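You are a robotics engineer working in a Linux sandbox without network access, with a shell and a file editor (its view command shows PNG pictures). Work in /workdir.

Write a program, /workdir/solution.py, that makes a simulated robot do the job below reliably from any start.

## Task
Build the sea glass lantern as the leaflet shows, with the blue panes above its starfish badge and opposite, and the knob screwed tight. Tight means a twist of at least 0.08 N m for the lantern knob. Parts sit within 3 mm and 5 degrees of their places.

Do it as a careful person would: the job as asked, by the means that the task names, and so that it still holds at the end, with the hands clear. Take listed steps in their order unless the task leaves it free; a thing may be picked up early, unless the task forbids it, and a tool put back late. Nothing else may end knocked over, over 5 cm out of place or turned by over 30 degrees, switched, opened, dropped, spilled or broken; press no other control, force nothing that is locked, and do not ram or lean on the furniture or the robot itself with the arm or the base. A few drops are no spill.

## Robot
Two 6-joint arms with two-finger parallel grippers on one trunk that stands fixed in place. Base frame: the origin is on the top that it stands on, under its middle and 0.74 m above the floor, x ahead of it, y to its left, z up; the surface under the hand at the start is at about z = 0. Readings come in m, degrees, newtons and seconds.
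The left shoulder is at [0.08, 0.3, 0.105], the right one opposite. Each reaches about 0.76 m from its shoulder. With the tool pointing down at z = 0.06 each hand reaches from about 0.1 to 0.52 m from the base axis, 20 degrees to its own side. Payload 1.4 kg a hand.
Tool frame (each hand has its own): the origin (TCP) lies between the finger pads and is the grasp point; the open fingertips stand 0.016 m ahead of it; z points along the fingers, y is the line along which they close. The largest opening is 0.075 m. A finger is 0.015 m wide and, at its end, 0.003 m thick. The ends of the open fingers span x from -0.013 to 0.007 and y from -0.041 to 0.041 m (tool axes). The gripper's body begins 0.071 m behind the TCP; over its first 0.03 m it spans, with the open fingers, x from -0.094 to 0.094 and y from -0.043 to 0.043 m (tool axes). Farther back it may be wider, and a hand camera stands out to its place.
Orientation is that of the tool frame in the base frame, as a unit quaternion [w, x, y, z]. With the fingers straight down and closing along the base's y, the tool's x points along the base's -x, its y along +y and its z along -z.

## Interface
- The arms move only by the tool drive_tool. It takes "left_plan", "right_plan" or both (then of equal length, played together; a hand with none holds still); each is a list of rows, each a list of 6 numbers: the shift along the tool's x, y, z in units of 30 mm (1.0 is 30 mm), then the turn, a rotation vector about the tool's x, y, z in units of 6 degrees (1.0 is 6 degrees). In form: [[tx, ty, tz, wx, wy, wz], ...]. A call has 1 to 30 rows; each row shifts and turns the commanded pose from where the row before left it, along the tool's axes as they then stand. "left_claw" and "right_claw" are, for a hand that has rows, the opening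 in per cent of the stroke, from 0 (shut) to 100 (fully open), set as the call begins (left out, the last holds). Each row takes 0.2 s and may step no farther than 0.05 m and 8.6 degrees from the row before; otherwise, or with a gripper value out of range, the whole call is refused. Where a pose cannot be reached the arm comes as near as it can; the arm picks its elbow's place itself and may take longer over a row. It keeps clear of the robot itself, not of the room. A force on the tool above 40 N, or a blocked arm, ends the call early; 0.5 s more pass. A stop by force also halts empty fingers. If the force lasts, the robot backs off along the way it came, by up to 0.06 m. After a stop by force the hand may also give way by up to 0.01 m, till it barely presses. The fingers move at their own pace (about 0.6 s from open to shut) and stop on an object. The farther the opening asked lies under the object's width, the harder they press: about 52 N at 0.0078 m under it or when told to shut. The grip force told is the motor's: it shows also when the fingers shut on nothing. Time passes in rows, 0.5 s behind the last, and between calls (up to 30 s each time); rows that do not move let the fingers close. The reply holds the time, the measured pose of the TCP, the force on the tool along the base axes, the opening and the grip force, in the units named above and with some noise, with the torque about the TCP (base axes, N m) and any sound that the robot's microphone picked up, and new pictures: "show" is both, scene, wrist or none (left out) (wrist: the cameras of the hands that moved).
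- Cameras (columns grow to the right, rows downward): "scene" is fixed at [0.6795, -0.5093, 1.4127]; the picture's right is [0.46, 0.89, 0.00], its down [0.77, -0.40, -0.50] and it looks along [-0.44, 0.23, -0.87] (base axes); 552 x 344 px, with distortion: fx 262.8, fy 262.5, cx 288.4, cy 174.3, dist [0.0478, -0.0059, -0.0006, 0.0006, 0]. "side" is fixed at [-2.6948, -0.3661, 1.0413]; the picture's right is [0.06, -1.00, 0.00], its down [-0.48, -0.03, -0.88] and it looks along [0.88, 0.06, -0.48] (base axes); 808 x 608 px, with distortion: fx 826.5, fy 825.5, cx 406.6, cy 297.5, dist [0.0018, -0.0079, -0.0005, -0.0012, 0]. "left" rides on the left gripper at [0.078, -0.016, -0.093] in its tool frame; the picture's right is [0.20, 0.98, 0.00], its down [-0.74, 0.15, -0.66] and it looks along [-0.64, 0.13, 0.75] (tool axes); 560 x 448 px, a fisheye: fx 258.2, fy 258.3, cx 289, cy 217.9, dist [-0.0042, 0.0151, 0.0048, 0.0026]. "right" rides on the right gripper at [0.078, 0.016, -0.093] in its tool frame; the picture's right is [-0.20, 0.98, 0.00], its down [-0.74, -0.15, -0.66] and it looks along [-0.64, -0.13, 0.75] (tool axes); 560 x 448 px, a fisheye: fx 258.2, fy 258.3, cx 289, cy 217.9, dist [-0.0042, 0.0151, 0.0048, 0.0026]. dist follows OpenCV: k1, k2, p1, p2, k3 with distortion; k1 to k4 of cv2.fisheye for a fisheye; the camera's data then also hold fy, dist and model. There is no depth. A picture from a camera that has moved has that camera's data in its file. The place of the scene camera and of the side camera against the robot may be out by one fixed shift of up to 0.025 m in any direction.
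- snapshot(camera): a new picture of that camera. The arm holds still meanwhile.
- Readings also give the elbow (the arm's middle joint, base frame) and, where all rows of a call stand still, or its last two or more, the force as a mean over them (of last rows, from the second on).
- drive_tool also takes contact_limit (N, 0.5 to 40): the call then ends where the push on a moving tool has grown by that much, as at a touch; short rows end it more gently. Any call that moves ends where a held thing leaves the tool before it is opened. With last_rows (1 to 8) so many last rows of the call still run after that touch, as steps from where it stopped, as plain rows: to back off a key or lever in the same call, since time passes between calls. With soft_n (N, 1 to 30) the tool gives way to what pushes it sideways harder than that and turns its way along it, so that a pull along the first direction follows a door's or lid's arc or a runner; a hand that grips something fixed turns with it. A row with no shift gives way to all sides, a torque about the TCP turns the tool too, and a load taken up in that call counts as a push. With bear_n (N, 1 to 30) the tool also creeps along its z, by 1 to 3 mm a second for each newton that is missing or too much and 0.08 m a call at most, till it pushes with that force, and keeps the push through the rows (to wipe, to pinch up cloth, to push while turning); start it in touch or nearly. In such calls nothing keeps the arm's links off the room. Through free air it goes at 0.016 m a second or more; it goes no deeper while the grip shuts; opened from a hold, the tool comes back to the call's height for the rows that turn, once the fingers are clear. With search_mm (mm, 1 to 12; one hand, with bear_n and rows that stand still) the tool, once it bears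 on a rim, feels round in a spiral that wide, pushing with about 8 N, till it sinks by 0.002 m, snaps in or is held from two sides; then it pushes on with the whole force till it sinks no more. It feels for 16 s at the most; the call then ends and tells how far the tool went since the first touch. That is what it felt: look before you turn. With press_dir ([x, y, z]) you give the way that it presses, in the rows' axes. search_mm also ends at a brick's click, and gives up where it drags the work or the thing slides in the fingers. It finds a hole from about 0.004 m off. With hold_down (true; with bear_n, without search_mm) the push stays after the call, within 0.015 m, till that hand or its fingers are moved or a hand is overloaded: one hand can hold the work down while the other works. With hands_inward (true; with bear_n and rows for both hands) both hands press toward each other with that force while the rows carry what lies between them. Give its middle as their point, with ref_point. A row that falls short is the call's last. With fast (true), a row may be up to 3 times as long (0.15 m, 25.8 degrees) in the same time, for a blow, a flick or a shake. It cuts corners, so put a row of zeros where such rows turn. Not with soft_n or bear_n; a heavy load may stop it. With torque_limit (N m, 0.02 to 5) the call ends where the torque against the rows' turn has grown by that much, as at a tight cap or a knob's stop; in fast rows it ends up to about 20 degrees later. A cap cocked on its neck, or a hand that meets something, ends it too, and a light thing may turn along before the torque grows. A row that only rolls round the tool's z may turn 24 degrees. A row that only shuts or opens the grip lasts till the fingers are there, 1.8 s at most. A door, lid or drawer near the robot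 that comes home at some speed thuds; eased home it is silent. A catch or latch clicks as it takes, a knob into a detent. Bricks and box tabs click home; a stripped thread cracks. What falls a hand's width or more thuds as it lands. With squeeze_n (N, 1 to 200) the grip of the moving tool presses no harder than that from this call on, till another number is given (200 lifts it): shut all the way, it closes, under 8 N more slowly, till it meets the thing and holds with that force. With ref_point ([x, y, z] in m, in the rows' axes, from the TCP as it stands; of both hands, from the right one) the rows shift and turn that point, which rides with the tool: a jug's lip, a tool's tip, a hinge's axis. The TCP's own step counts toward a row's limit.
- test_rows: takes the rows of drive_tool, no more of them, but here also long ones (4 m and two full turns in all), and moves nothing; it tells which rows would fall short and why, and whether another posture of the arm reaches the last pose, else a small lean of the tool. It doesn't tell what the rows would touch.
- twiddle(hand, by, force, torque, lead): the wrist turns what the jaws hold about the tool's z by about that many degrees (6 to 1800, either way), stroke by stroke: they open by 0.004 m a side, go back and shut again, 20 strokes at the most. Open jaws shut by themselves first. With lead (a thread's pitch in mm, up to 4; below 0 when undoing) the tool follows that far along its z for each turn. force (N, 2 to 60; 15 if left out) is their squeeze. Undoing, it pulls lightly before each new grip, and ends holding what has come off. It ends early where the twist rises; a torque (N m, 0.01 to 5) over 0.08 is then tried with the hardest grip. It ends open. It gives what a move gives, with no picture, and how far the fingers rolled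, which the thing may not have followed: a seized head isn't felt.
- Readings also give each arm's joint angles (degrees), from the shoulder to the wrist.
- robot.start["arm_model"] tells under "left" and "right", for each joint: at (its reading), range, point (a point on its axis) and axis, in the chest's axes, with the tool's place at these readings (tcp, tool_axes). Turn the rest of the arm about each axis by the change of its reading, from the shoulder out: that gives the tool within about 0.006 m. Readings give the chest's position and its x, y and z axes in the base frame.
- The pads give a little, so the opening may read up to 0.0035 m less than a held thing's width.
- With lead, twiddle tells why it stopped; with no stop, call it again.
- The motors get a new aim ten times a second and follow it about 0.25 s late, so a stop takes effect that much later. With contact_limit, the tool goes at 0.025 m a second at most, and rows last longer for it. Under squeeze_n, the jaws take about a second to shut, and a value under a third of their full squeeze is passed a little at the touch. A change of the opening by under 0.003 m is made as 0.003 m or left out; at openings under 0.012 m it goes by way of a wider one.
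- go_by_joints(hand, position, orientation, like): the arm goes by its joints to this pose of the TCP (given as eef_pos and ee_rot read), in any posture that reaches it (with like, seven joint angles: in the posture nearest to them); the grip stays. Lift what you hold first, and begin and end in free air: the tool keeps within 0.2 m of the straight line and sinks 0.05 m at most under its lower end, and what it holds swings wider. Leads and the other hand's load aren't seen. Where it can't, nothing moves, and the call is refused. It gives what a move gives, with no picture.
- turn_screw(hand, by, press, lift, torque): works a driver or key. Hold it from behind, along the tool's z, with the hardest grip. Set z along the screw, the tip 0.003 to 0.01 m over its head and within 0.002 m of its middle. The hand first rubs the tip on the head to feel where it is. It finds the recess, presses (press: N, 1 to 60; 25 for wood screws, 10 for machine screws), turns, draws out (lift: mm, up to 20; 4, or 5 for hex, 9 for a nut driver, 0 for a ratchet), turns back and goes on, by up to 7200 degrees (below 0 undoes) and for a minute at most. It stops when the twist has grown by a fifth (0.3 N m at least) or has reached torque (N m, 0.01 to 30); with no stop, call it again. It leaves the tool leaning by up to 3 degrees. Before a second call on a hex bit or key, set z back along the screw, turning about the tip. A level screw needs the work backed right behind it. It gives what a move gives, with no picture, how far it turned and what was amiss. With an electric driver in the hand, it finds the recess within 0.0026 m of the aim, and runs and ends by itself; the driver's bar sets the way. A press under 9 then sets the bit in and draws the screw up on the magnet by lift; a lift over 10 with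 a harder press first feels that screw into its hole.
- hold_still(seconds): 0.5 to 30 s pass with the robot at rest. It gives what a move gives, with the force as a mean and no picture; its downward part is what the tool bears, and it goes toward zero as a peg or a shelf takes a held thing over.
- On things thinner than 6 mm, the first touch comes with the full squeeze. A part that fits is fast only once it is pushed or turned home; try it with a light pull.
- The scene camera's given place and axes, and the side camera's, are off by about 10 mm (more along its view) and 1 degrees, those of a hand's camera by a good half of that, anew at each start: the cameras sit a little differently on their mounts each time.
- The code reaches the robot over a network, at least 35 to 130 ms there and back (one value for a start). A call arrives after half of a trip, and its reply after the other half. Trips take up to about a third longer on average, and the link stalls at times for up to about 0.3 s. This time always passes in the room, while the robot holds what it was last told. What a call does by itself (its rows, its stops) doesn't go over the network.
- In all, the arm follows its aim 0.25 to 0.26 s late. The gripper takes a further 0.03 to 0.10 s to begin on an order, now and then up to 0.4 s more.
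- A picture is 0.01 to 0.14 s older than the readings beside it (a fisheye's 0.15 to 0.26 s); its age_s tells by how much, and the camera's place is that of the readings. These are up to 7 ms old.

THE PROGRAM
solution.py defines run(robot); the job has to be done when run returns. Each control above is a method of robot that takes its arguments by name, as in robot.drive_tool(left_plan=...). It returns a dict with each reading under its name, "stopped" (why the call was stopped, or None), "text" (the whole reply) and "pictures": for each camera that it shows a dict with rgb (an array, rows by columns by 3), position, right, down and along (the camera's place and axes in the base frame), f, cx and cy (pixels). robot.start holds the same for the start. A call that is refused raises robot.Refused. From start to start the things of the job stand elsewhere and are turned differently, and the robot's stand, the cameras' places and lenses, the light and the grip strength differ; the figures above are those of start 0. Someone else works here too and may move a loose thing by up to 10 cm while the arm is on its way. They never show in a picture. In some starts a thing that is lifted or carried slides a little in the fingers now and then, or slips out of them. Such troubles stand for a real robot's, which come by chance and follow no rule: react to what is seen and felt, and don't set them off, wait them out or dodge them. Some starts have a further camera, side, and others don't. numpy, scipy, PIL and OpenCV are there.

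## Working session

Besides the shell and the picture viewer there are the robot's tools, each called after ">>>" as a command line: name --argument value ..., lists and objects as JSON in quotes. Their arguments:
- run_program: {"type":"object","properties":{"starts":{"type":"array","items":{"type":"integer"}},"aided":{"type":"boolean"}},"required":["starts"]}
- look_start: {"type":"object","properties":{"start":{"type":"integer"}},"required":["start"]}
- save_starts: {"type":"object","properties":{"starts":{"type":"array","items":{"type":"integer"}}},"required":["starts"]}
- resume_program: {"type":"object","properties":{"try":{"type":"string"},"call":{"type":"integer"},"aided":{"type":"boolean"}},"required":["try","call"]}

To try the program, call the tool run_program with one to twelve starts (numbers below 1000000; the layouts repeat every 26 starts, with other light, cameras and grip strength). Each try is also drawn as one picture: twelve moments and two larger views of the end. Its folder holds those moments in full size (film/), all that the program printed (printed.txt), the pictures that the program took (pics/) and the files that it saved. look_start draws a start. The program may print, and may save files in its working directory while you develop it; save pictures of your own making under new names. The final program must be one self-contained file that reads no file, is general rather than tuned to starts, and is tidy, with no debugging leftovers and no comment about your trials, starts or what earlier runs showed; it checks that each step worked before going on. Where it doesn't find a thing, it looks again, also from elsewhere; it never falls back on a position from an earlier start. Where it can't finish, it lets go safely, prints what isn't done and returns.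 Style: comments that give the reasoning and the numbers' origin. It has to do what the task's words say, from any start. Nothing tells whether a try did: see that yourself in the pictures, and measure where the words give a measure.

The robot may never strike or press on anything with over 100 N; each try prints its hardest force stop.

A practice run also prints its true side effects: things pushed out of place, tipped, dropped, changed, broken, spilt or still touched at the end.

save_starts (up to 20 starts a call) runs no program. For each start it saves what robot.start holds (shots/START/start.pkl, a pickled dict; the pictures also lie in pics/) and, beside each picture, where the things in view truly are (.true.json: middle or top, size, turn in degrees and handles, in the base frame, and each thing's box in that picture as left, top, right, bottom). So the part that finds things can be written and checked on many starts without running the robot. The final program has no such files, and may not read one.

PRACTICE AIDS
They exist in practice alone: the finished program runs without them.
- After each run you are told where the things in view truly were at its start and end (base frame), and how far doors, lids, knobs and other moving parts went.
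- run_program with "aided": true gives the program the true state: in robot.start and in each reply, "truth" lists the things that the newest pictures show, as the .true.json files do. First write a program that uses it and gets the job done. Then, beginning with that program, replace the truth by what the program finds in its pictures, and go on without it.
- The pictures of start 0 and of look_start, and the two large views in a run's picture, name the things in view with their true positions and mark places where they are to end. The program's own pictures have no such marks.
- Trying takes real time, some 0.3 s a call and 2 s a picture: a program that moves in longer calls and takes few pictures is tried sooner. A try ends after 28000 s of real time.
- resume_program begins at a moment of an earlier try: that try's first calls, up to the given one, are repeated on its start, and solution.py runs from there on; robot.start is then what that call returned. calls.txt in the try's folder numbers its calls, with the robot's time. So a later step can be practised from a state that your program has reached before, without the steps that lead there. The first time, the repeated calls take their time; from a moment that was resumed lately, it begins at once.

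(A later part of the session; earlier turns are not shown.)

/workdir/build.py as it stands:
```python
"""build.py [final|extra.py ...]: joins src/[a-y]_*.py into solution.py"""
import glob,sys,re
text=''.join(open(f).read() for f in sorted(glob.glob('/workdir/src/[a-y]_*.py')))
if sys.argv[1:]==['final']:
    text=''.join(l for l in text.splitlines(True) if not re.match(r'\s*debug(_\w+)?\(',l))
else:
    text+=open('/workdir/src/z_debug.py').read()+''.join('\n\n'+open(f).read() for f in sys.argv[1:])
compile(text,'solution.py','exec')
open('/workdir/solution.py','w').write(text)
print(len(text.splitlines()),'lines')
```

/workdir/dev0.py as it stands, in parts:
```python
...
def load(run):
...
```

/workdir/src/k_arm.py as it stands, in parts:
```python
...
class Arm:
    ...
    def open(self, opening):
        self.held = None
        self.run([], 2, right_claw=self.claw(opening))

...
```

```bash
cd /workdir; python - <<'E'
import glob,json,numpy as np
fs=sorted(glob.glob('runs/047_start1167/pics/*_right.json'))
print(json.load(open(fs[3])).keys())
for f in fs[28:95]:
    d=json.load(open(f))
    al=np.array(d['along']); p=np.array(d['position'])
    r=np.array(d['right']); dn=np.array(d['down'])
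    # tool z from camera axes
    z=0.0*r-0.66*dn+0.75*al
    print(f.split('/')[-1][:3], d.get('time'), p.round(3), 'tilt %.0f'%np.degrees(np.arccos(-z[2]/np.linalg.norm(z))))
E
sed -n 85,175p runs/047_start1167/calls.txt | awk '{printf "%s:%s%s ", $1,$2,substr($4,1,1)}'
```

```text
dict_keys(['position', 'right', 'down', 'along', 'f', 'cx', 'cy', 'fy', 'dist', 'model', 'age_s'])
083 None [ 0.368 -0.251  0.111] tilt 71
084 None [ 0.369 -0.249  0.097] tilt 69
089 None [ 0.371 -0.249  0.099] tilt 70
097 None [ 0.373 -0.249  0.099] tilt 70
103 None [ 0.37  -0.249  0.099] tilt 69
111 None [ 0.372 -0.249  0.077] tilt 69
113 None [ 0.343 -0.277  0.092] tilt 68
115 None [ 0.319 -0.103  0.237] tilt 31
118 None [ 0.371 -0.306  0.242] tilt 30
120 None [ 0.557 -0.246  0.138] tilt 57
121 None [ 0.574 -0.263  0.121] tilt 57
125 None [ 0.588 -0.276  0.129] tilt 57
127 None [ 0.298 -0.187  0.142] tilt 60
128 None [ 0.298 -0.184  0.132] tilt 58
132 None [ 0.298 -0.184  0.132] tilt 58
140 None [ 0.3   -0.185  0.111] tilt 57
142 None [ 0.27  -0.216  0.14 ] tilt 57
144 None [ 0.285 -0.13   0.276] tilt 16
146 None [ 0.356 -0.263  0.239] tilt 30
149 None [ 0.352 -0.282  0.271] tilt 30
151 None [ 0.273 -0.158  0.262] tilt 17
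153 None [ 0.35  -0.354  0.225] tilt 29
155 None [ 0.285 -0.129  0.276] tilt 16
158 None [ 0.357 -0.263  0.242] tilt 30
160 None [ 0.274 -0.213  0.198] tilt 36
161 None [ 0.282 -0.194  0.131] tilt 46
165 None [ 0.296 -0.182  0.137] tilt 44
167 None [ 0.297 -0.185  0.141] tilt 42
168 None [ 0.303 -0.183  0.135] tilt 43
171 None [ 0.307 -0.18   0.131] tilt 44
175 None [ 0.306 -0.181  0.1  ] tilt 58
178 None [ 0.31  -0.178  0.078] tilt 69
182 None [ 0.313 -0.174  0.058] tilt 77
185 None [ 0.313 -0.171  0.051] tilt 85
194 None [ 0.272 -0.157  0.262] tilt 16
196 None [ 0.349 -0.351  0.222] tilt 29
198 None [ 0.184 -0.302  0.133] tilt 6
199 None [ 0.194 -0.303  0.12 ] tilt 1
202 None [ 0.199 -0.304  0.114] tilt 4
204 None [ 0.202 -0.303  0.161] tilt 5
206 None [ 0.198 -0.341  0.233] tilt 1
208 None [ 0.248 -0.198  0.212] tilt 16
210 None [ 0.243 -0.299  0.179] tilt 29
212 None [ 0.243 -0.299  0.157] tilt 29
215 None [ 0.242 -0.297  0.158] tilt 28
217 None [ 0.292 -0.188  0.108] tilt 63
218 None [ 0.296 -0.187  0.096] tilt 61
226 None [ 0.299 -0.184  0.077] tilt 61
228 None [ 0.273 -0.21   0.101] tilt 61
230 None [ 0.283 -0.128  0.276] tilt 16
232 None [ 0.356 -0.263  0.24 ] tilt 30
234 None [ 0.517 -0.286  0.132] tilt 47
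236 None [ 0.536 -0.308  0.106] tilt 47
239 None [ 0.548 -0.318  0.111] tilt 47
241 None [ 0.297 -0.323  0.126] tilt 48
242 None [ 0.301 -0.321  0.118] tilt 47
247 None [ 0.302 -0.323  0.096] tilt 46
250 None [ 0.271 -0.354  0.138] tilt 45
252 None [ 0.295 -0.188  0.276] tilt 16
254 None [ 0.303 -0.376  0.242] tilt 29
256 None [ 0.483 -0.333  0.167] tilt 37
257 None [ 0.503 -0.352  0.131] tilt 38
261 None [ 0.51  -0.358  0.132] tilt 37
264 None [ 0.228 -0.253  0.144] tilt 41
265 None [ 0.233 -0.252  0.135] tilt 38
269 None [ 0.234 -0.251  0.114] tilt 36
271 None [ 0.206 -0.279  0.17 ] tilt 36
85:212.5d 86:214.3d 87:215.9d 88:218.0d 89:219.3d 90:221.3d 91:222.3g 92:226.1d 93:227.1g 94:230.7d 95:232.6g 96:237.5d 97:239.4d 98:241.4d 99:243.4d 100:245.4d 101:246.4g 102:251.6d 103:253.8d 104:255.5d 105:257.2d 106:258.8d 107:260.8d 108:262.2d 109:263.6d 110:265.3d 111:267.1d 112:268.9d 113:270.9d 114:272.7d 115:274.9d 116:275.9g 117:278.8d 118:279.8g 119:282.8d 120:283.9d 121:286.0d 122:286.9g 123:290.5d 124:291.6g 125:295.2d 126:296.3g 127:299.3d 128:300.3g 129:303.4d 130:307.0g 131:309.4d 132:311.9d 133:314.0d 134:316.1d 135:318.1d 136:319.1g 137:320.6d 138:322.8d 139:325.9d 140:329.8d 141:331.8d 142:335.0d 143:337.8d 144:341.6d 145:344.6d 146:347.4d 147:350.7d 148:353.9d 149:356.5d 150:359.5d 151:361.9d 152:363.9d 153:366.6d 154:368.2d 155:369.1g 156:370.7h 157:372.3d 158:373.2g 159:374.8h 160:375.7g 161:380.0d 162:381.0g 163:384.7d 164:386.0g 165:389.7d 166:392.2d 167:394.2d 168:395.8d 169:398.0d 170:400.2d 171:401.2g 172:403.9d 173:404.9g 174:410.0d 175:413.6g 
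```

```bash
cd /workdir; python - <<'E'
import cv2,numpy as np
ims=[]
for n in (140,142,146,161,165,167,168,171,175,178,182,185):
    im=cv2.imread('runs/047_start1167/pics/%03d_right.png'%n)[:,40:520]
    im=np.ascontiguousarray(im); cv2.putText(im,str(n),(5,22),0,0.8,(0,0,255),2); ims.append(im)
cv2.imwrite('v/m.png',np.vstack([np.hstack(ims[k:k+4]) for k in range(0,12,4)]))
E
```

```text
(no output)
```

View /workdir/v/m.png

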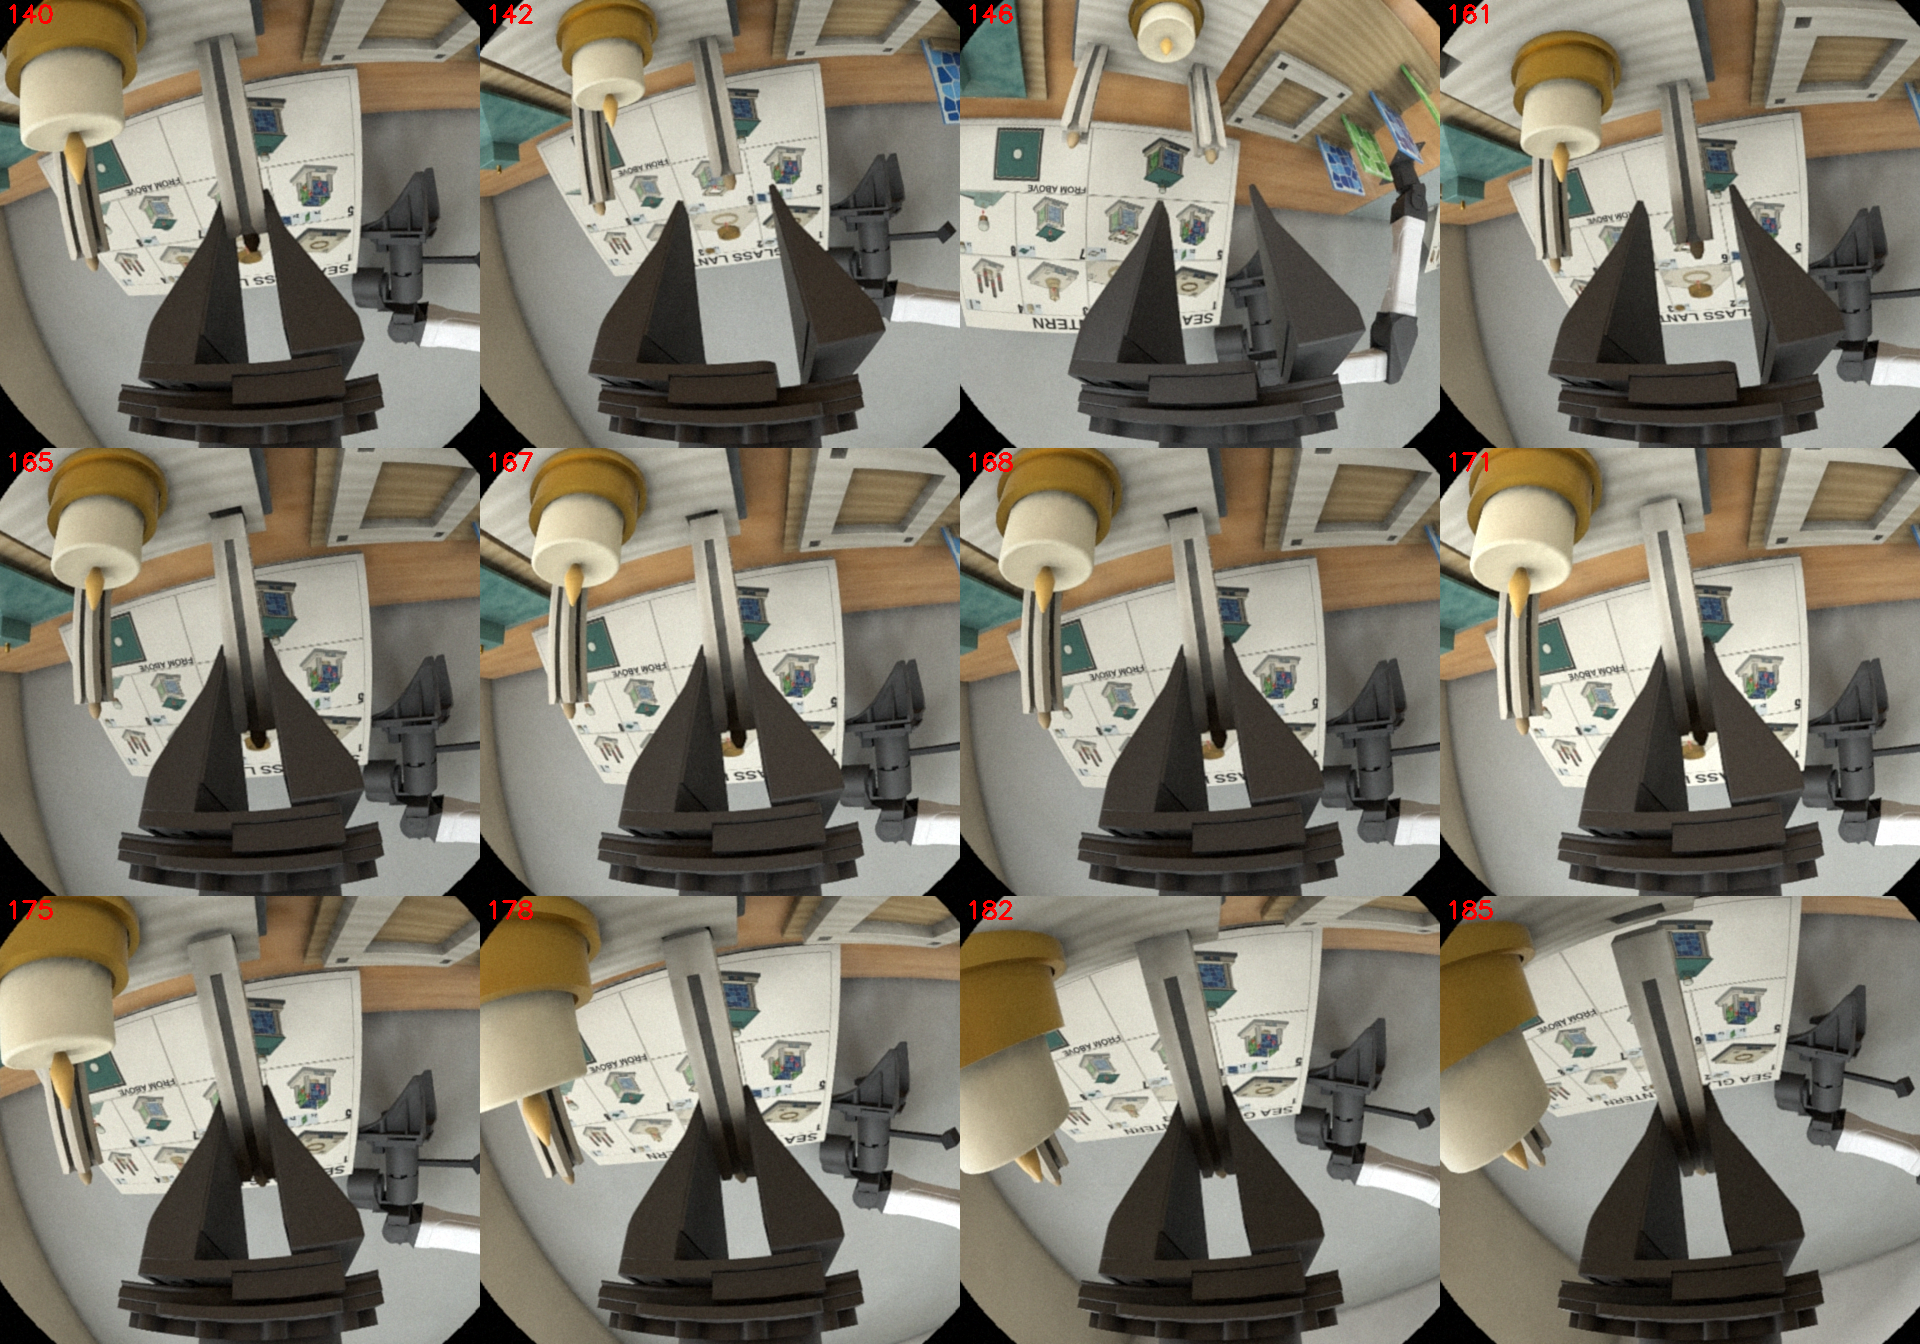

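>>> resume_program --try "047_start1167" --call 119

```text
start 1167: the program ran to its end; ended at 283 s after 0 calls; force stops 0; side effects: none; picture: runs/052_start1167/film.png
truly, at the start (base frame, m): lantern post middle [0.587, -0.454, 0.069], turned -45.0 degrees; lantern post middle [0.626, -0.414, 0.069], turned -45.0 degrees; lantern post middle [0.666, -0.375, 0.069], turned -45.0 degrees; lantern post middle [0.706, -0.335, 0.069], turned -45.0 degrees; blue mosaic pane middle [0.253, 0.117, 0.055], turned -45.0 degrees; green mosaic pane middle [0.134, -0.001, 0.055], turned -45.0 degrees; green mosaic pane middle [0.214, 0.078, 0.055], turned -45.0 degrees; blue mosaic pane middle [0.174, 0.038, 0.055], turned -45.0 degrees; brass candle holder middle [0.209, -0.063, 0.019], turned -45.0 degrees; battery candle middle [0.256, -0.126, 0.037], turned 164.0 degrees; lantern top frame middle [0.319, -0.004, 0.013], turned -45.0 degrees; lantern roof middle [0.576, -0.265, 0.039], turned -45.0 degrees; lantern knob middle [0.455, -0.337, 0.024], turned -7.0 degrees; lantern base middle [0.398, -0.175, 0.019], turned -45.0 degrees; lantern post board middle [0.578, -0.327, 0.012], turned -45.0 degrees; lantern pane board middle [0.246, 0.006, 0.011], turned -45.0 degrees
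truly, at the end (base frame, m): lantern post middle [0.587, -0.454, 0.069], turned -45.0 degrees; lantern post middle [0.627, -0.414, 0.069], turned -45.0 degrees; lantern post middle [0.398, -0.107, 0.075], turned 45.0 degrees; lantern post middle [0.466, -0.175, 0.075], turned 45.0 degrees; blue mosaic pane middle [0.253, 0.117, 0.055], turned -45.0 degrees; green mosaic pane middle [0.134, -0.001, 0.055], turned -45.0 degrees; green mosaic pane middle [0.214, 0.078, 0.055], turned -45.0 degrees; blue mosaic pane middle [0.174, 0.038, 0.055], turned -45.0 degrees; brass candle holder middle [0.398, -0.175, 0.043], turned 82.0 degrees; battery candle middle [0.397, -0.176, 0.065], turned 140.0 degrees; lantern top frame middle [0.319, -0.004, 0.013], turned -45.0 degrees; lantern roof middle [0.576, -0.265, 0.039], turned -45.0 degrees; lantern knob middle [0.455, -0.337, 0.024], turned -7.0 degrees; lantern base middle [0.398, -0.175, 0.019], turned -45.0 degrees; lantern pane board middle [0.246, 0.006, 0.011], turned -45.0 degrees; lantern leaflet middle [0.619, -0.012, 0.133], turned -43.0 degrees
STOPPED: None
time: 282.8
right_eef_pos: [0.3924, -0.1524, 0.1986]
right_ee_rot: [0.212, -0.627, 0.734, 0.153]
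right_ft_force: [3.1, 0.3, 2.7]
right_mean force: [4.03, 1.41, 2.47]
right_torque: [-0.03, 0.03, -0.02]
right_grip_width: 0.0422
right_gripper_force: 0.0
right_joint angles: [18.1, 11.1, 0.0, 76.3, 75.5, 64.6, -59.0]
right_elbow: [0.1271, -0.2779, 0.3641]
right joints allow a turn about the tool's z of: [190.0, -50.0]
```

```bash
cd /workdir; cat src/l_kit.py src/i_world.py
```

```text
# ----------------------------------------------------------------------------------------------
# Finding the kit.
# ----------------------------------------------------------------------------------------------

# Stances (azimuth, reach, height, tilt, roll) from which the camera sees all that the arm can
# reach; the second set also looks round the arm's own foot and behind the lantern. They lie high
# over the tallest part, so they are safe before anything has been seen.
SURVEY = [(-15, 0.22, 0.18, 12, 0), (25, 0.24, 0.18, 12, 0), (65, 0.22, 0.18, 12, 0),
          (45, 0.33, 0.21, 28, 20), (15, 0.33, 0.21, 28, 0), (-10, 0.38, 0.21, 28, -20)]
SECOND_SURVEY = [(-30, 0.3, 0.18, 10, -30), (-30, 0.28, 0.2, 22, 60), (0, 0.3, 0.18, 10, 60),
                 (45, 0.42, 0.22, 35, 60), (75, 0.3, 0.18, 10, 60), (90, 0.28, 0.2, 22, 60)]


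class Kit:
    """The things on the bench. The base's axes are turned so that its badge faces along -y."""

    def __init__(self, world, arm):
        self.world, self.arm = world, arm
        self.surveys, self.racks = [SURVEY, SECOND_SURVEY], {}
        # Up first, then round.
        rise = arm.planner.stance(arm.tool.q[0], 0.26, 0.185, 15, 0)
        arm.follow(arm.planner.solve(rise[None])[0], rest=0, right_claw=arm.claw(8 * MM))
        self.shots = self.survey(self.surveys.pop(0))
        self.insist("gripper", lambda: world.sighted or any(map(world.sight_fingers, self.shots)))
        self.base = self.insist("base", self.find_base)
        self.insist("starfish badge", self.find_badge)
        self.find("leaflet", leaflet_shape(), needed=False)
        # Large things first: once known, they are masked out in the search for the others.
        self.roof = self.find("roof", roof_shape())
        self.frame = self.find("top frame", frame_shape())
        self.panes = self.find_board("pane", PANE_RACKS, pane_shape("glass"), PANE_SEATS)
        self.posts = self.find_board("post", POST_RACKS, post_shape(), POST_SEATS)
        self.holder = self.find("candle holder", holder_shape())
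        self.candle = self.find("candle", candle_shape())
        self.knob = self.find("knob", knob_shape())
        for thing in (self.roof, self.frame, self.holder, self.candle, self.knob):
            world.settle(thing)
        self.sort_panes()

    def visit(self, postures, *doubted):
        """Pictures from each of these postures that the arm finds a way to."""
        shots = []
        for q in postures:
            with suppress(Trouble):
                self.arm.travel(q, rest=3, show="wrist")
                shots.append(self.arm.look(*doubted))
        return shots

    def survey(self, stances):
        arm, planner = self.arm, self.arm.planner
        q = planner.solve(np.array([planner.stance(*stance) for stance in stances]))[0]
        return self.visit(q[planner.clearance(q, arm.opening, planner.obstacles(), arm.load) > 20 * MM])

    def inspect(self, thing):
        return self.visit(self.arm.planner.vantages(thing, self.arm.opening, self.arm.load), thing)

    def insist(self, name, attempt, needed=True):
        """What the attempt finds in the pictures so far, or else in more from elsewhere."""
        while True:
            found = attempt()
            if found or (not self.surveys and not needed):
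                return found
            if not self.surveys:
                raise Trouble(f"the {name} is not to be seen")
            self.shots += self.survey(self.surveys.pop(0))

    def find_base(self):
        # Till the base has shown how the arm errs, the pictures are too far apart to be joined.
        world, shape = self.world, base_shape()
        for shot in self.shots[1:] + self.shots[:1]:
            found = world.seek(shape, [shot], least=0.8)
            if found:
                base = world.add("base", shape)
                order = sorted(self.shots, key=lambda other: np.abs(other.q - shot.q).sum())
                world.place(base, (found[0], order))
                world.floors.append((base, (68 * MM, 68 * MM), DECK * MM))
                spots = MM * np.array([(x, y, DECK) for x in (-55, -35, 0, 35, 55) for y in (-36, 36)])
                white = np.median(world.samples(base, spots, EZ, self.shots)[0], 0)
                world.white = white / white[1]
                return base
        return None

    def find_badge(self):
        """The badge is a blue plate, 40 mm wide, round the starfish in the middle of one side."""
        spots = MM * np.array([(x, -68, z) for x in (-15, -11, 11, 15) for z in (19, 23, 27)])
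        for turn in (spin(90 * k) for k in range(4)):
            blue = self.world.samples(self.base, apply(turn, spots), -turn[:3, 1], self.shots)[1]["blue"]
            if blue.sum() > 0.4 * (len(blue) + 5):
                self.base.turn(turn)
                return True
        return False

    def seek(self, shape):
        """A thing in plain sight is worth 2 to 10, and a likeness under 2. So a weak find counts
        only when there is nowhere else to look from."""
        return self.world.seek(shape, self.shots, enough=2 if self.surveys else 0.7)

    def find(self, name, shape, needed=True):
        found = self.insist(name, lambda: self.seek(shape), needed)
        if found:
            thing = self.world.add(name, shape)
            self.world.place(thing, found)
            return thing
        return None

    def find_board(self, name, racks, shape, seats):
        """A board is sought together with the four parts that stand in its racks."""
        world = self.world
        found = self.insist(name + " board", lambda: self.seek(board_shape(racks, shape, seats)))
        board = world.add(name + " board", board_shape(racks))
        # They stand on the board itself, so their height and their lean are known closely.
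        play = spread(np.array([0.8, 0.3, 0.15]), np.array([0.4, 0.15, 0.3]))
        parts = [world.add(name, shape, board, seat, play) for seat in seats]
        world.place(board, found)
        world.floors.append((board, (130 * MM, 120 * MM), BOARD * MM))
        self.racks[name] = board
        return parts

    def sort_panes(self):
        spots = MM * np.array([(x, 0, z) for x in range(-32, 33, 8) for z in range(30, 88, 8)])
        blueness = []
        for pane in self.panes:
            faces = [self.world.samples(pane, spots, side * EY, self.shots)[1] for side in (-1, 1)]
            blue, green = (sum(face[colour].sum() for face in faces) for colour in ("blue", "green"))
            blueness.append((blue + 1) / (blue + green + 2))
        debug("blueness", np.round(blueness, 2))
        for rank, k in enumerate(np.argsort(blueness)):
            colour = "green" if rank < 2 else "blue"
            self.panes[k].name, self.panes[k].shape = colour + " pane", pane_shape(colour)

    def refind(self, thing, guesses=()):
        """Looks closely at where a thing was, and then all round, for where it is now. What rides
        on it is sought with it. A find counts once a look aimed at it has borne it out."""
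        world, surveys, seen = self.world, [SURVEY, SECOND_SURVEY], []
        riders, shape, before = world.riders(thing), world.whole(thing), thing.pose()
        least = 0.5 if riders else 0.7 if thing is self.base else 0.55     # joints hide edges
        for _ in range(6):
            shots, aim = self.inspect(thing), apply(thing.pose(), shape.middle)
            if shots and not thing.shape.loose and thing.fit.match > 0.75:
                return
            found = shots and world.seek(shape, shots, [thing, *riders], aim,
                                         [thing.pose(), *guesses], least)
            if found and np.linalg.norm(apply(found[0], shape.middle) - aim) < 30 * MM:
                break
            while surveys and not found:
                seen += self.survey(surveys.pop(0))
                found = seen and world.seek(shape, seen, [thing, *riders], least=least)
            if not found:
                raise Trouble(f"the {thing.name} is not to be seen")
            thing.put(None, found[0], slack(thing, 4, 5))
        T, shots = found
        # Of the turns at which it looks the same, the one nearest to how it stood.
        T = max(T @ turns_of(thing.shape), key=lambda turned: turned[:3, 0] @ before[:3, 0])
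        moved = np.linalg.norm(apply(T, shape.middle) - apply(before, shape.middle))
        debug("refind", thing.name, "moved %.1f" % (moved / MM), "tilt %.0f" % angle_between(T[:3, 2], EZ), "at", apply(T, shape.middle).round(3).tolist())
        if shape.loose and not riders or moved > 8 * MM:
            world.place(thing, (T, shots))
            world.settle(thing)


# ----------------------------------------------------------------------------------------------
# The world as the right hand's camera shows it. The fixed cameras are too far off to help: a
# pixel of theirs is 3 to 5 mm, and the fits have 0.2 mm of play.
# ----------------------------------------------------------------------------------------------

def camera_pose(data):
    axes = np.transpose([data["right"], data["down"], data["along"]])
    return pose(data["position"], Rotation.from_matrix(axes).as_matrix())


def slack(thing, shift_mm, turn_deg):
    """The covariance of a shift, and of a turn about the thing's middle."""
    A = adjoint(shift(*thing.shape.middle))
    return A @ spread(shift_mm, turn_deg) @ A.T


def sliding(thing, shift_mm, turn_deg):
    """The same for a thing that stays flat on the table."""
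    return slack(thing, np.array([shift_mm, shift_mm, 0]), np.array([0, 0, turn_deg]))


def in_pads(thing, shift_mm, turn_deg):
    """The covariance of a held thing's shift and turn, given in the hand's axes at the pads."""
    A = adjoint(inv(thing.local) @ shift(z=6 * MM))
    return A @ spread(shift_mm, turn_deg) @ A.T


class Shot:
    """A picture, with the joint angles and the hand's shape that go with it."""

    def __init__(self, picture, q, hand):
        self.picture, self.q, self.hand = picture, q, hand


class World:
    def __init__(self, start):
        self.belief = Belief()
        self.chain = Chain(start, "right")
        self.tool = Tool(self.belief, self.chain, self.chain.read(start))
        data = start["pictures"]["right"]
        # A hand camera's given place is said to be off by a good 5 mm and half a degree.
        mount = inv(reading_pose(start, "right")) @ camera_pose(data)
        self.camera = Thing(self.belief, "camera", None, self.tool, mount,
                            spread(np.array([4.5, 6, 6]), 0.45))
        self.hand = Thing(self.belief, "hand", None, self.tool, cov=spread(0.1, 0.3))
        self.things = []
        self.floors = []                # (thing, half sizes, height) of tops that things stand on
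        self.white = (1.03, 1.0, 0.92)  # warm room light, till the base's top tells better
        self.note(start)
        self.sighted = self.sight_fingers(self.shot(start))

    def sight_fingers(self, shot):
        """The fingers tell how the camera sits on its mount. A fit from far off may find only one
        of them, so it is begun from places all round. Both together match 0.9 or better."""
        T, H = self.belief.relation(self.camera, self.hand)
        fit = max((Fit(shot.picture, shot.hand, shift(*step) @ T, H @ self.belief.cov @ H.T, [])
                   for step in 10 * MM * np.vstack([0 * EZ, sphere_points(20)])), key=lambda fit: fit.score)
        if fit.match > 0.8:
            self.camera.local = self.camera.local @ shift(*(T - fit.pose)[:3, 3])
            self.track(self.hand, shot)
        return fit.match > 0.8

    def note(self, reply):
        self.tool.stand_at(self.chain.read(reply))
        self.hand.shape = hand_shape(round(reply["right_grip_width"] / MM, 1))

    def shot(self, reply):
        return Shot(Picture(reply["pictures"]["right"]), self.tool.q, self.hand.shape)

    def add(self, name, shape, *where):
        self.things.append(Thing(self.belief, name, shape, *where))
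        return self.things[-1]

    def riders(self, thing):
        return [other for other in self.things
                if other.parent is thing or (other.parent and other.parent.parent is thing)]

    def whole(self, thing):
        """The shape of a thing together with all that rides on it."""
        if not self.riders(thing):
            return thing.shape
        shape = Shape(period=360, rough=thing.shape.rough)
        for member in (thing, *self.riders(thing)):
            shape.include(member.shape, inv(thing.pose()) @ member.pose())
        return shape.finish()

    def carriers(self, thing):
        """The base or the board on which a thing rides, in a list that may be empty."""
        while thing is not None and thing.shape.loose:
            thing = thing.parent
        return [] if thing is None else [thing]

    def jostle(self, thing):
        """The base and the boards slide under a push of a few newtons on what they carry."""
        for carrier in self.carriers(thing):
            carrier.loosen(sliding(carrier, 0.8, 0.6))

    def lose(self, thing):
        """Takes a thing that has fallen off the map. The search for it starts on the table below."""
        thing.hand_over(None)
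        thing.local = shift(z=20 * MM - apply(thing.pose(), thing.shape.middle)[2]) @ thing.local
        self.things.remove(thing)

    # Following things that are known.

    def standing(self, back, shot, but):
        """The shapes that may hide the things in `but`, with their poses in the camera's axes."""
        hand = inv(self.camera.local) @ self.hand.local
        return [(shot.hand, hand)] * (self.hand not in but) + [
            (thing.shape, hand @ thing.local if thing.parent is self.hand else back @ thing.pose())
            for thing in self.things if thing not in but]

    def track(self, thing, shot, budged=None, whole=None):
        """Learns from the edges of the thing, or of the whole that it carries, in a picture. It is
        also tried that the thing has budged, by about this covariance or far more; that is
        believed only if it fits clearly better."""
        T, H = self.belief.relation(self.camera, thing)
        cov = H @ self.belief.cov @ H.T
        others = self.standing(inv(self.camera.pose()), shot, [thing] + self.riders(thing) * bool(whole))
        fit, leeway = Fit(shot.picture, whole or thing.shape, T, cov, others), 0
        if fit.seen < 8 or not thing.shape.loose and fit.lever() < 2:
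            budged = None       # too little shows to tell
        for scale in () if budged is None else (1, 6):
            wide = Fit(shot.picture, thing.shape, T, cov + scale * budged, others)
            debug_wide(thing, fit, wide, scale)
            if wide.match > max(0.7, fit.match) and wide.score > 1.05 * fit.score + 4:
                fit, leeway = wide, scale * budged
            if fit.match > 0.75:
                break
        thing.loosen(leeway)
        if fit.seen > 8 and fit.match > 0.55:
            fit.teach(self.belief, H)
        thing.fit = fit

    def observe(self, shot, doubted=()):
        """Follows all things, the best known first, as they pin down the camera for the rest.
        A held thing can only slide along the pads, and turn between them."""
        def doubt(thing):
            H = self.belief.relation(self.camera, thing)[1]
            return thing in last, np.trace((H @ self.belief.cov @ H.T)[3:, 3:]) * thing.shape.rough

        last = [member for thing in doubted for member in (thing, *self.riders(thing))]
        for thing in sorted(self.things, key=doubt):
            budged = None
            if thing.parent is self.hand:
                budged = in_pads(thing, (3, 0.1, 3), (0.2, 5, 0.2))
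            elif thing in doubted:
                budged = slack(thing, 4, 5) if thing.shape.loose else sliding(thing, 4, 3)
            self.track(thing, shot, budged)

    def replay(self, things, shots, whole=None):
        """Follows these things through earlier pictures."""
        now = self.tool.q
        for shot in shots:
            self.tool.stand_at(shot.q)
            for thing in things:
                self.track(thing, shot, whole=whole)
        self.tool.stand_at(now)

    # Finding things.

    def floor(self, points):
        """The height of the table, board or base under each point."""
        height = np.zeros(len(points))
        for thing, half, top in self.floors:
            inside = (np.abs(apply(inv(thing.pose()), points)[:, :2]) < half).all(1)
            height[inside] = top
        return height

    def view(self, shot, sought, lowest=BOARD):
        """Known things are masked out, but for the tops up to a height (mm)."""
        flat = [thing for thing, _, top in self.floors if top <= lowest * MM]
        tool = self.tool.pose_at(shot.q)
        covers = [(thing.shape, tool @ thing.local if thing.parent is self.hand else thing.pose())
                  for thing in self.things if thing not in sought + flat]
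        return View(shot.picture, tool @ self.camera.local, self.white, covers + [(shot.hand, tool)])

    def leaning(self, shape, T, sought):
        """Whether a thing at this pose lies across a step or against another thing."""
        corners = apply(T, shape.corners)
        around = np.vstack([corners + 3 * MM * np.array([x, y, 0]) for x, y in CORNERS])
        if not shape.loose:
            return False
        return np.ptp(self.floor(around)) > 0 or any(
            thing.shape.distance(apply(inv(thing.pose()), corners + (0, 0, 2 * MM))).min() < 0
            for thing in self.things if thing not in sought and thing.shape.loose)

    def doubt(self, shape, T, sought, shift_mm):
        """The covariance of a pose that a search has given."""
        A = adjoint(inv(T) @ shift(*apply(T, shape.middle)))
        turn = np.clip(0.25 / shape.radius, 2.5, 10)
        tilt = turn if self.leaning(shape, T, sought) else 2
        return A @ spread(shift_mm, np.array([tilt, tilt, turn])) @ A.T

    def seek(self, shape, shots, sought=(), near=None, guesses=(), least=0.55, enough=0.7):
        """The pose at which the pictures show the shape, anywhere within the arm's reach or near
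        a point, and the pictures in the order of how well they show it; None if they don't.
        `sought` are the known things that the shape stands for. A find needs the `least` match
        of its edges, and `enough` worth."""
        sought, step = list(sought), grid_step(shape)
        if near is None:
            x, y = np.meshgrid(np.arange(-0.1, 0.72, step), np.arange(-0.5, 0.6, step))
        else:
            x, y = np.meshgrid(*[np.arange(-0.13, 0.13, step)] * 2)
        grid = np.stack([x, y, 0 * x], 2) + (self.chain.points[0] if near is None else near)
        grid[..., 2] = shape.loose * self.floor(grid.reshape(-1, 3)).reshape(x.shape)

        def aslant(poses):
            return [min(20, 0.7 / shape.radius) if self.leaning(shape, T, sought) else 1.5
                    for T in poses]

        # A part that was known may have fallen on the base, which looks much like some parts.
        searches = [(BOARD, least), (DECK, 0.75)][:2 if sought and shape.loose else 1]
        best, found = enough, None
        for lowest, needed in searches:
            views = [self.view(shot, sought, lowest) for shot in shots]
            for seed, score, guessed in search(views, shape, grid, aslant, guesses):
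                cov = self.doubt(shape, seed, sought, 3 + shape.radius / (40 * MM))
                fits = [Fit(shot.picture, shape, view.back @ seed, cov,
                            self.standing(view.back, shot, sought))
                        for shot, view in zip(shots, views)]
                seen = np.array([fit.seen / np.linalg.norm(fit.pose[:3, 3]) for fit in fits])
                shown = seen * [fit.match for fit in fits]
                match = shown.sum() / (seen.sum() + 1e-9)
                # Some 40 per cent of the edge points find a step by chance.
                surplus = sum(max(fit.score - 0.6 * fit.seen, 0) for fit in fits)
                # A guess may lie in front of known things, which the search masks out.
                if guessed and match > 0.7:
                    tint = self.tint(shape, [fit.pose for fit in fits], shots, views, sought)
                    score = max(score, 0.6 * min(tint, 0.5))
                worth = score * match ** 2 * surplus ** 0.5
                debug("  seed", seed[:3, 3].round(3), "tilt %.0f colour %.2f match %.2f worth %.2f" % (angle_between(seed[:3, 2], EZ), score, match, worth))
                if match > needed and worth > best:
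                    best, found = worth, (seed, [shots[k] for k in np.argsort(-shown)])
        return found

    def settle(self, thing):
        """A thing that lies wholly on one top, nearly as it would rest there, does rest there."""
        T, shape = thing.pose(), thing.shape
        tilt = angle_between(T[:3, 2], EZ)
        rest = min(shape.tilts, key=lambda rest: abs(rest - tilt))
        if abs(tilt - rest) > 12 or self.leaning(shape, T, [thing]):
            return
        middle = apply(T, shape.middle)
        turn = spin(rest - tilt, unit(np.cross(EZ, T[:3, 2])))
        level = shift(*middle) @ turn @ shift(*-middle) @ T
        level[2, 3] -= apply(level, shape.corners)[:, 2].min()
        level[2, 3] += self.floor(middle[None])[0] if shape.loose else 0
        if abs(level[2, 3] - T[2, 3]) < 8 * MM + 0.2 * shape.radius:
            A = adjoint(inv(level) @ shift(*apply(level, shape.middle)))
            if rest % 180:      # on its side it may still roll, and its shape is known less well
                cov = A @ spread(np.array([500, 500, 0.6]), np.array([2, 2, 200])) @ A.T \
                    + spread(0, np.array([0, 0, 200 * (shape.period == 0)]))
            else:
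                cov = A @ spread(np.array([500, 500, 0.2]), np.array([0.1, 0.1, 200])) @ A.T
            thing.confine(None, level, cov)

    def place(self, thing, found):
        """Puts a thing where it was found, and refines that with the pictures that show it. The
        edges of a bare board are easily mistaken, so what it carries is first fitted with it."""
        T, shots = found
        if thing not in self.things:
            self.things.append(thing)
        thing.put(None, T, self.doubt(thing.shape, T, [thing], 4 + thing.shape.radius / (8 * MM)))
        if not thing.shape.loose:
            self.settle(thing)
        self.replay([thing], shots, self.whole(thing))
        self.replay(self.riders(thing), shots)
        T = thing.pose()
        if thing.shape.stripes and abs(T[2, 2]) < 0.7:      # it lies, maybe the other way round
            debug("stripe %.0f flipped %.0f" % (self.contrast(thing, T, shots), self.contrast(thing, T @ thing.shape.flip, shots)))
            if self.contrast(thing, T @ thing.shape.flip, shots) > self.contrast(thing, T, shots) + 10:
                self.place(thing, (T @ thing.shape.flip, shots))

    def in_sight(self, T, points, normals, shot, view, sought):
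        """Which points on the surface of a thing at pose T, in the camera's axes, the picture
        shows, and their pixels."""
        X = apply(T, points)
        pixels = shot.picture.project(X)
        seen = (-unit(X) @ T[:3, :3] * normals).sum(1) > 0.2
        for shape, place in self.standing(view.back, shot, sought):
            seen &= ~shape.hides(inv(place)[:3, 3], apply(inv(place), X), 2 * MM)
        seen &= shot.picture.at(shot.picture.valid, pixels) > 0
        return seen, pixels[seen]

    def tint(self, shape, poses, shots, views, sought):
        """How well a shape, at its pose in each picture, shows its own colours."""
        points, normals, paints = (a[:400] for a in shape.skin)
        agreed = []
        for T, shot, view in zip(poses, shots, views):
            seen, pixels = self.in_sight(T, points, normals, shot, view, sought)
            agreed += list(np.choose(paints[seen], shot.picture.at(view.colours, pixels).T))
        debug("  tint", len(agreed), "%.2f" % (sum(agreed) / (len(agreed) + 5)))
        return sum(agreed) / (len(agreed) + 5)

    def contrast(self, thing, T, shots):
        """By how many grey levels the stripe of a thing at pose T stands out from both sides of it.
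        A stripe gives 15 to 60 and a bare surface about 2; one that is out of sight counts as 8."""
        stripes, contrasts = thing.shape.stripes, [8]
        for shot in shots:
            picture, back = shot.picture, inv(self.tool.pose_at(shot.q) @ self.camera.local)
            bearing = heading(inv(back @ T)[:2, 3])
            rows = apply(back @ T, stripes[min(stripes, key=lambda a: abs(wrap(a - bearing, 360)))])
            seen = np.ones(rows.shape[1], bool)
            for X in rows[::2]:
                seen &= picture.at(picture.valid, picture.project(X)) > 0
                seen &= ~thing.shape.hides(inv(back @ T)[:3, 3], apply(inv(back @ T), X), -0.2 * MM)
                for shape, place in self.standing(back, shot, [thing]):
                    seen &= ~shape.hides(inv(place)[:3, 3], apply(inv(place), X), 1.5 * MM)
            soft = cv2.GaussianBlur(picture.channels, (0, 0), 1)
            left, middle, right = (picture.at(soft, picture.project(X)) for X in rows)
            contrast = np.sqrt(((middle - left) * (middle - right)).sum(1).clip(0))
            contrast[(middle[:, 0] > left[:, 0]) & thing.shape.dark_stripe] = 0
            contrasts += list(contrast[seen])
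        return np.mean(contrasts)

    def samples(self, thing, points, normal, shots):
        """The pixels at points of one of the thing's faces, in the pictures that show that face,
        and how well they agree with each colour."""
        rgb, colours = [], []
        for shot in shots:
            view = self.view(shot, [thing])
            pixels = self.in_sight(view.back @ thing.pose(), points, normal, shot, view, [thing])[1]
            rgb.append(shot.picture.at(shot.picture.rgb, pixels))
            colours.append(shot.picture.at(view.colours, pixels))
        return np.vstack(rgb), dict(zip(COLOURS, np.vstack(colours).T))
```

>>> resume_program --try "047_start1167" --call 405

```text
start 1167: the program ran to its end; ended at 933 s after 0 calls; force stops 2, the hardest at 44 N; side effects: lantern knob is still touched; picture: runs/053_start1167/film.png
truly, at the start (base frame, m): lantern post middle [0.587, -0.454, 0.069], turned -45.0 degrees; lantern post middle [0.626, -0.414, 0.069], turned -45.0 degrees; lantern post middle [0.666, -0.375, 0.069], turned -45.0 degrees; lantern post middle [0.706, -0.335, 0.069], turned -45.0 degrees; blue mosaic pane middle [0.253, 0.117, 0.055], turned -45.0 degrees; green mosaic pane middle [0.134, -0.001, 0.055], turned -45.0 degrees; green mosaic pane middle [0.214, 0.078, 0.055], turned -45.0 degrees; blue mosaic pane middle [0.174, 0.038, 0.055], turned -45.0 degrees; brass candle holder middle [0.209, -0.063, 0.019], turned -45.0 degrees; battery candle middle [0.256, -0.126, 0.037], turned 164.0 degrees; lantern top frame middle [0.319, -0.004, 0.013], turned -45.0 degrees; lantern roof middle [0.576, -0.265, 0.039], turned -45.0 degrees; lantern knob middle [0.455, -0.337, 0.024],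 turned -7.0 degrees; lantern base middle [0.398, -0.175, 0.019], turned -45.0 degrees; lantern post board middle [0.578, -0.327, 0.012], turned -45.0 degrees; lantern pane board middle [0.246, 0.006, 0.011], turned -45.0 degrees
truly, at the end (base frame, m): lantern post middle [0.33, -0.175, 0.075], turned 45.0 degrees; lantern post middle [0.398, -0.243, 0.075], turned 45.0 degrees; lantern post middle [0.398, -0.107, 0.075], turned 45.0 degrees; lantern post middle [0.466, -0.174, 0.075], turned 45.0 degrees; blue mosaic pane middle [0.364, -0.209, 0.079], turned 135.0 degrees; green mosaic pane middle [0.433, -0.208, 0.079], turned -135.0 degrees; green mosaic pane middle [0.364, -0.14, 0.079], turned -135.0 degrees; blue mosaic pane middle [0.432, -0.141, 0.079], turned 135.0 degrees; brass candle holder middle [0.397, -0.175, 0.043], turned 82.0 degrees; battery candle middle [0.397, -0.176, 0.065], turned 140.0 degrees; lantern top frame middle [0.399, -0.175, 0.132], turned -45.0 degrees; lantern roof middle [0.399, -0.174, 0.159], turned -45.0 degrees; lantern knob middle [0.394, -0.173, 0.225], turned 16.0 degrees; lantern base middle [0.398, -0.175, 0.019], turned -45.0 degrees; lantern pane board middle [0.246, 0.006, 0.011], turned -45.0 degrees; lantern leaflet middle [0.619, -0.012, 0.133], turned -43.0 degrees
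STOPPED: None
time: 932.8
right_eef_pos: [0.3927, -0.1728, 0.2369]
right_ee_rot: [0.322, -0.126, 0.937, 0.046]
right_ft_force: [2.3, 0.2, 2.8]
right_mean force: [2.97, 1.19, 2.2]
right_torque: [0.02, 0.05, 0.07]
right_grip_width: 0.027
right_gripper_force: 17.6
right_joint angles: [22.0, -3.1, 0.0, 87.2, 58.0, 93.8, 5.4]
right_elbow: [0.0651, -0.2979, 0.3691]
right joints allow a turn about the tool's z of: [110.0, -130.0]
stops so far: 2, the hardest at 44 N
```

>>> resume_program --try "047_start1147" --call 276

```text
start 1147: the program ran to its end; ended at 620 s after 0 calls; force stops 0; side effects: none; picture: runs/054_start1147/film.png
truly, at the start (base frame, m): lantern post middle [0.587, -0.454, 0.069], turned -45.0 degrees; lantern post middle [0.626, -0.414, 0.069], turned -45.0 degrees; lantern post middle [0.666, -0.375, 0.069], turned -45.0 degrees; lantern post middle [0.706, -0.335, 0.069], turned -45.0 degrees; blue mosaic pane middle [0.253, 0.117, 0.055], turned -45.0 degrees; green mosaic pane middle [0.134, -0.001, 0.055], turned -45.0 degrees; green mosaic pane middle [0.214, 0.078, 0.055], turned -45.0 degrees; blue mosaic pane middle [0.174, 0.038, 0.055], turned -45.0 degrees; brass candle holder middle [0.209, -0.063, 0.019], turned -45.0 degrees; battery candle middle [0.207, -0.188, 0.019], turned 141.0 degrees; lantern top frame middle [0.319, -0.004, 0.013], turned -45.0 degrees; lantern roof middle [0.538, -0.315, 0.039], turned 133.0 degrees; lantern knob middle [0.399, -0.407, 0.016], turned -62.0 degrees; lantern base middle [0.398, -0.175, 0.019], turned -45.0 degrees; lantern post board middle [0.578, -0.327, 0.012], turned -45.0 degrees; lantern pane board middle [0.246, 0.006, 0.011], turned -45.0 degrees
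truly, at the end (base frame, m): lantern post middle [0.33, -0.175, 0.075], turned 45.0 degrees; lantern post middle [0.398, -0.243, 0.075], turned 45.0 degrees; lantern post middle [0.398, -0.107, 0.075], turned 45.0 degrees; lantern post middle [0.466, -0.175, 0.075], turned 44.0 degrees; blue mosaic pane middle [0.364, -0.209, 0.079], turned 136.0 degrees; green mosaic pane middle [0.432, -0.209, 0.079], turned -135.0 degrees; green mosaic pane middle [0.364, -0.142, 0.079], turned -135.0 degrees; blue mosaic pane middle [0.432, -0.141, 0.079], turned 135.0 degrees; brass candle holder middle [0.398, -0.174, 0.044], turned -87.0 degrees; battery candle middle [0.398, -0.174, 0.066], turned -141.0 degrees; lantern top frame middle [0.316, 0.02, 0.013], turned -59.0 degrees; lantern roof middle [0.538, -0.315, 0.039], turned 133.0 degrees; lantern knob middle [0.399, -0.407, 0.016], turned -62.0 degrees; lantern pane board middle [0.247, 0.006, 0.011], turned -45.0 degrees; lantern base middle [0.398, -0.175, 0.019], turned -45.0 degrees; lantern leaflet middle [0.582, 0.009, 0.133], turned -45.0 degrees
STOPPED: stopped in row 7 (right hand): the held thing left the tool; the commanded pose is now the measured one
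time: 619.8
right_eef_pos: [0.2788, -0.0336, 0.2006]
right_ee_rot: [-0.195, 0.723, -0.662, 0.038]
right_ft_force: [0.9, 1.9, -1.3]
right_torque: [0.03, -0.08, 0.05]
right_grip_width: 0.0
right_gripper_force: 45.9
right_joint angles: [59.2, 5.3, 0.0, 83.8, 69.6, 98.7, -37.5]
right_elbow: [0.0829, -0.2619, 0.3681]
right joints allow a turn about the tool's z of: [160.0, -80.0]
stopped in row 7 (right hand): the held thing left the tool; the commanded pose is now the measured one
```

>>> resume_program --try "047_start1147" --call 339

```text
start 1147: the program ran to its end; ended at 767 s after 0 calls; force stops 0; side effects: lantern knob is still touched; picture: runs/055_start1147/film.png
truly, at the start (base frame, m): lantern post middle [0.587, -0.454, 0.069], turned -45.0 degrees; lantern post middle [0.626, -0.414, 0.069], turned -45.0 degrees; lantern post middle [0.666, -0.375, 0.069], turned -45.0 degrees; lantern post middle [0.706, -0.335, 0.069], turned -45.0 degrees; blue mosaic pane middle [0.253, 0.117, 0.055], turned -45.0 degrees; green mosaic pane middle [0.134, -0.001, 0.055], turned -45.0 degrees; green mosaic pane middle [0.214, 0.078, 0.055], turned -45.0 degrees; blue mosaic pane middle [0.174, 0.038, 0.055], turned -45.0 degrees; brass candle holder middle [0.209, -0.063, 0.019], turned -45.0 degrees; battery candle middle [0.207, -0.188, 0.019], turned 141.0 degrees; lantern top frame middle [0.319, -0.004, 0.013], turned -45.0 degrees; lantern roof middle [0.538, -0.315, 0.039], turned 133.0 degrees; lantern knob middle [0.399, -0.407, 0.016], turned -62.0 degrees; lantern base middle [0.398, -0.175, 0.019], turned -45.0 degrees; lantern post board middle [0.578, -0.327, 0.012], turned -45.0 degrees; lantern pane board middle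 [0.246, 0.006, 0.011], turned -45.0 degrees
truly, at the end (base frame, m): lantern post middle [0.33, -0.175, 0.075], turned 45.0 degrees; lantern post middle [0.398, -0.243, 0.075], turned 45.0 degrees; lantern post middle [0.398, -0.107, 0.075], turned 45.0 degrees; lantern post middle [0.466, -0.175, 0.075], turned 45.0 degrees; blue mosaic pane middle [0.364, -0.209, 0.079], turned 136.0 degrees; green mosaic pane middle [0.432, -0.209, 0.079], turned -135.0 degrees; green mosaic pane middle [0.364, -0.141, 0.079], turned -135.0 degrees; blue mosaic pane middle [0.432, -0.141, 0.079], turned 135.0 degrees; lantern top frame middle [0.399, -0.175, 0.132], turned -45.0 degrees; lantern roof middle [0.398, -0.175, 0.159], turned 135.0 degrees; lantern knob middle [0.332, -0.382, 0.035], turned -57.0 degrees; lantern base middle [0.398, -0.175, 0.019], turned -45.0 degrees; lantern post board middle [0.579, -0.327, 0.012], turned -45.0 degrees; lantern pane board middle [0.247, 0.006, 0.011], turned -45.0 degrees; lantern leaflet middle [0.582, 0.009, 0.133], turned -45.0 degrees
STOPPED: None
time: 767.2
right_eef_pos: [0.3282, -0.3842, 0.0387]
right_ee_rot: [0.366, -0.229, 0.897, 0.093]
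right_ft_force: [0.1, 0.1, 0.1]
right_mean force: [1.4, -1.01, -0.58]
right_torque: [-0.03, 0.05, -0.04]
right_grip_width: 0.0266
right_gripper_force: 17.4
right_joint angles: [-32.9, -10.6, 0.0, 140.0, 25.5, 52.0, -52.8]
right_elbow: [0.036, -0.2848, 0.3649]
right joints allow a turn about the tool's z of: [180.0, -60.0]
```

```bash
cd /workdir; sed -n 400,412p runs/047_start1167/calls.txt; echo; sed -n 334,346p runs/047_start1147/calls.txt; python build.py
```

```text
400 920.7 s drive_tool
401 921.7 s drive_tool
402 925.4 s drive_tool
403 927.2 s drive_tool
404 928.1 s go_by_joints
405 931.2 s drive_tool
406 932.0 s go_by_joints
407 933.7 s hold_still
408 935.1 s drive_tool
409 937.1 s drive_tool
410 938.0 s go_by_joints
411 943.0 s drive_tool
412 943.9 s go_by_joints

334 755.3 s drive_tool
335 757.4 s drive_tool
336 761.0 s drive_tool
337 762.9 s drive_tool
338 763.8 s go_by_joints
339 767.0 s drive_tool
340 767.8 s go_by_joints
341 769.3 s hold_still
342 770.7 s drive_tool
343 772.7 s drive_tool
344 773.5 s go_by_joints
345 776.1 s drive_tool
346 777.1 s go_by_joints
2783 lines
```

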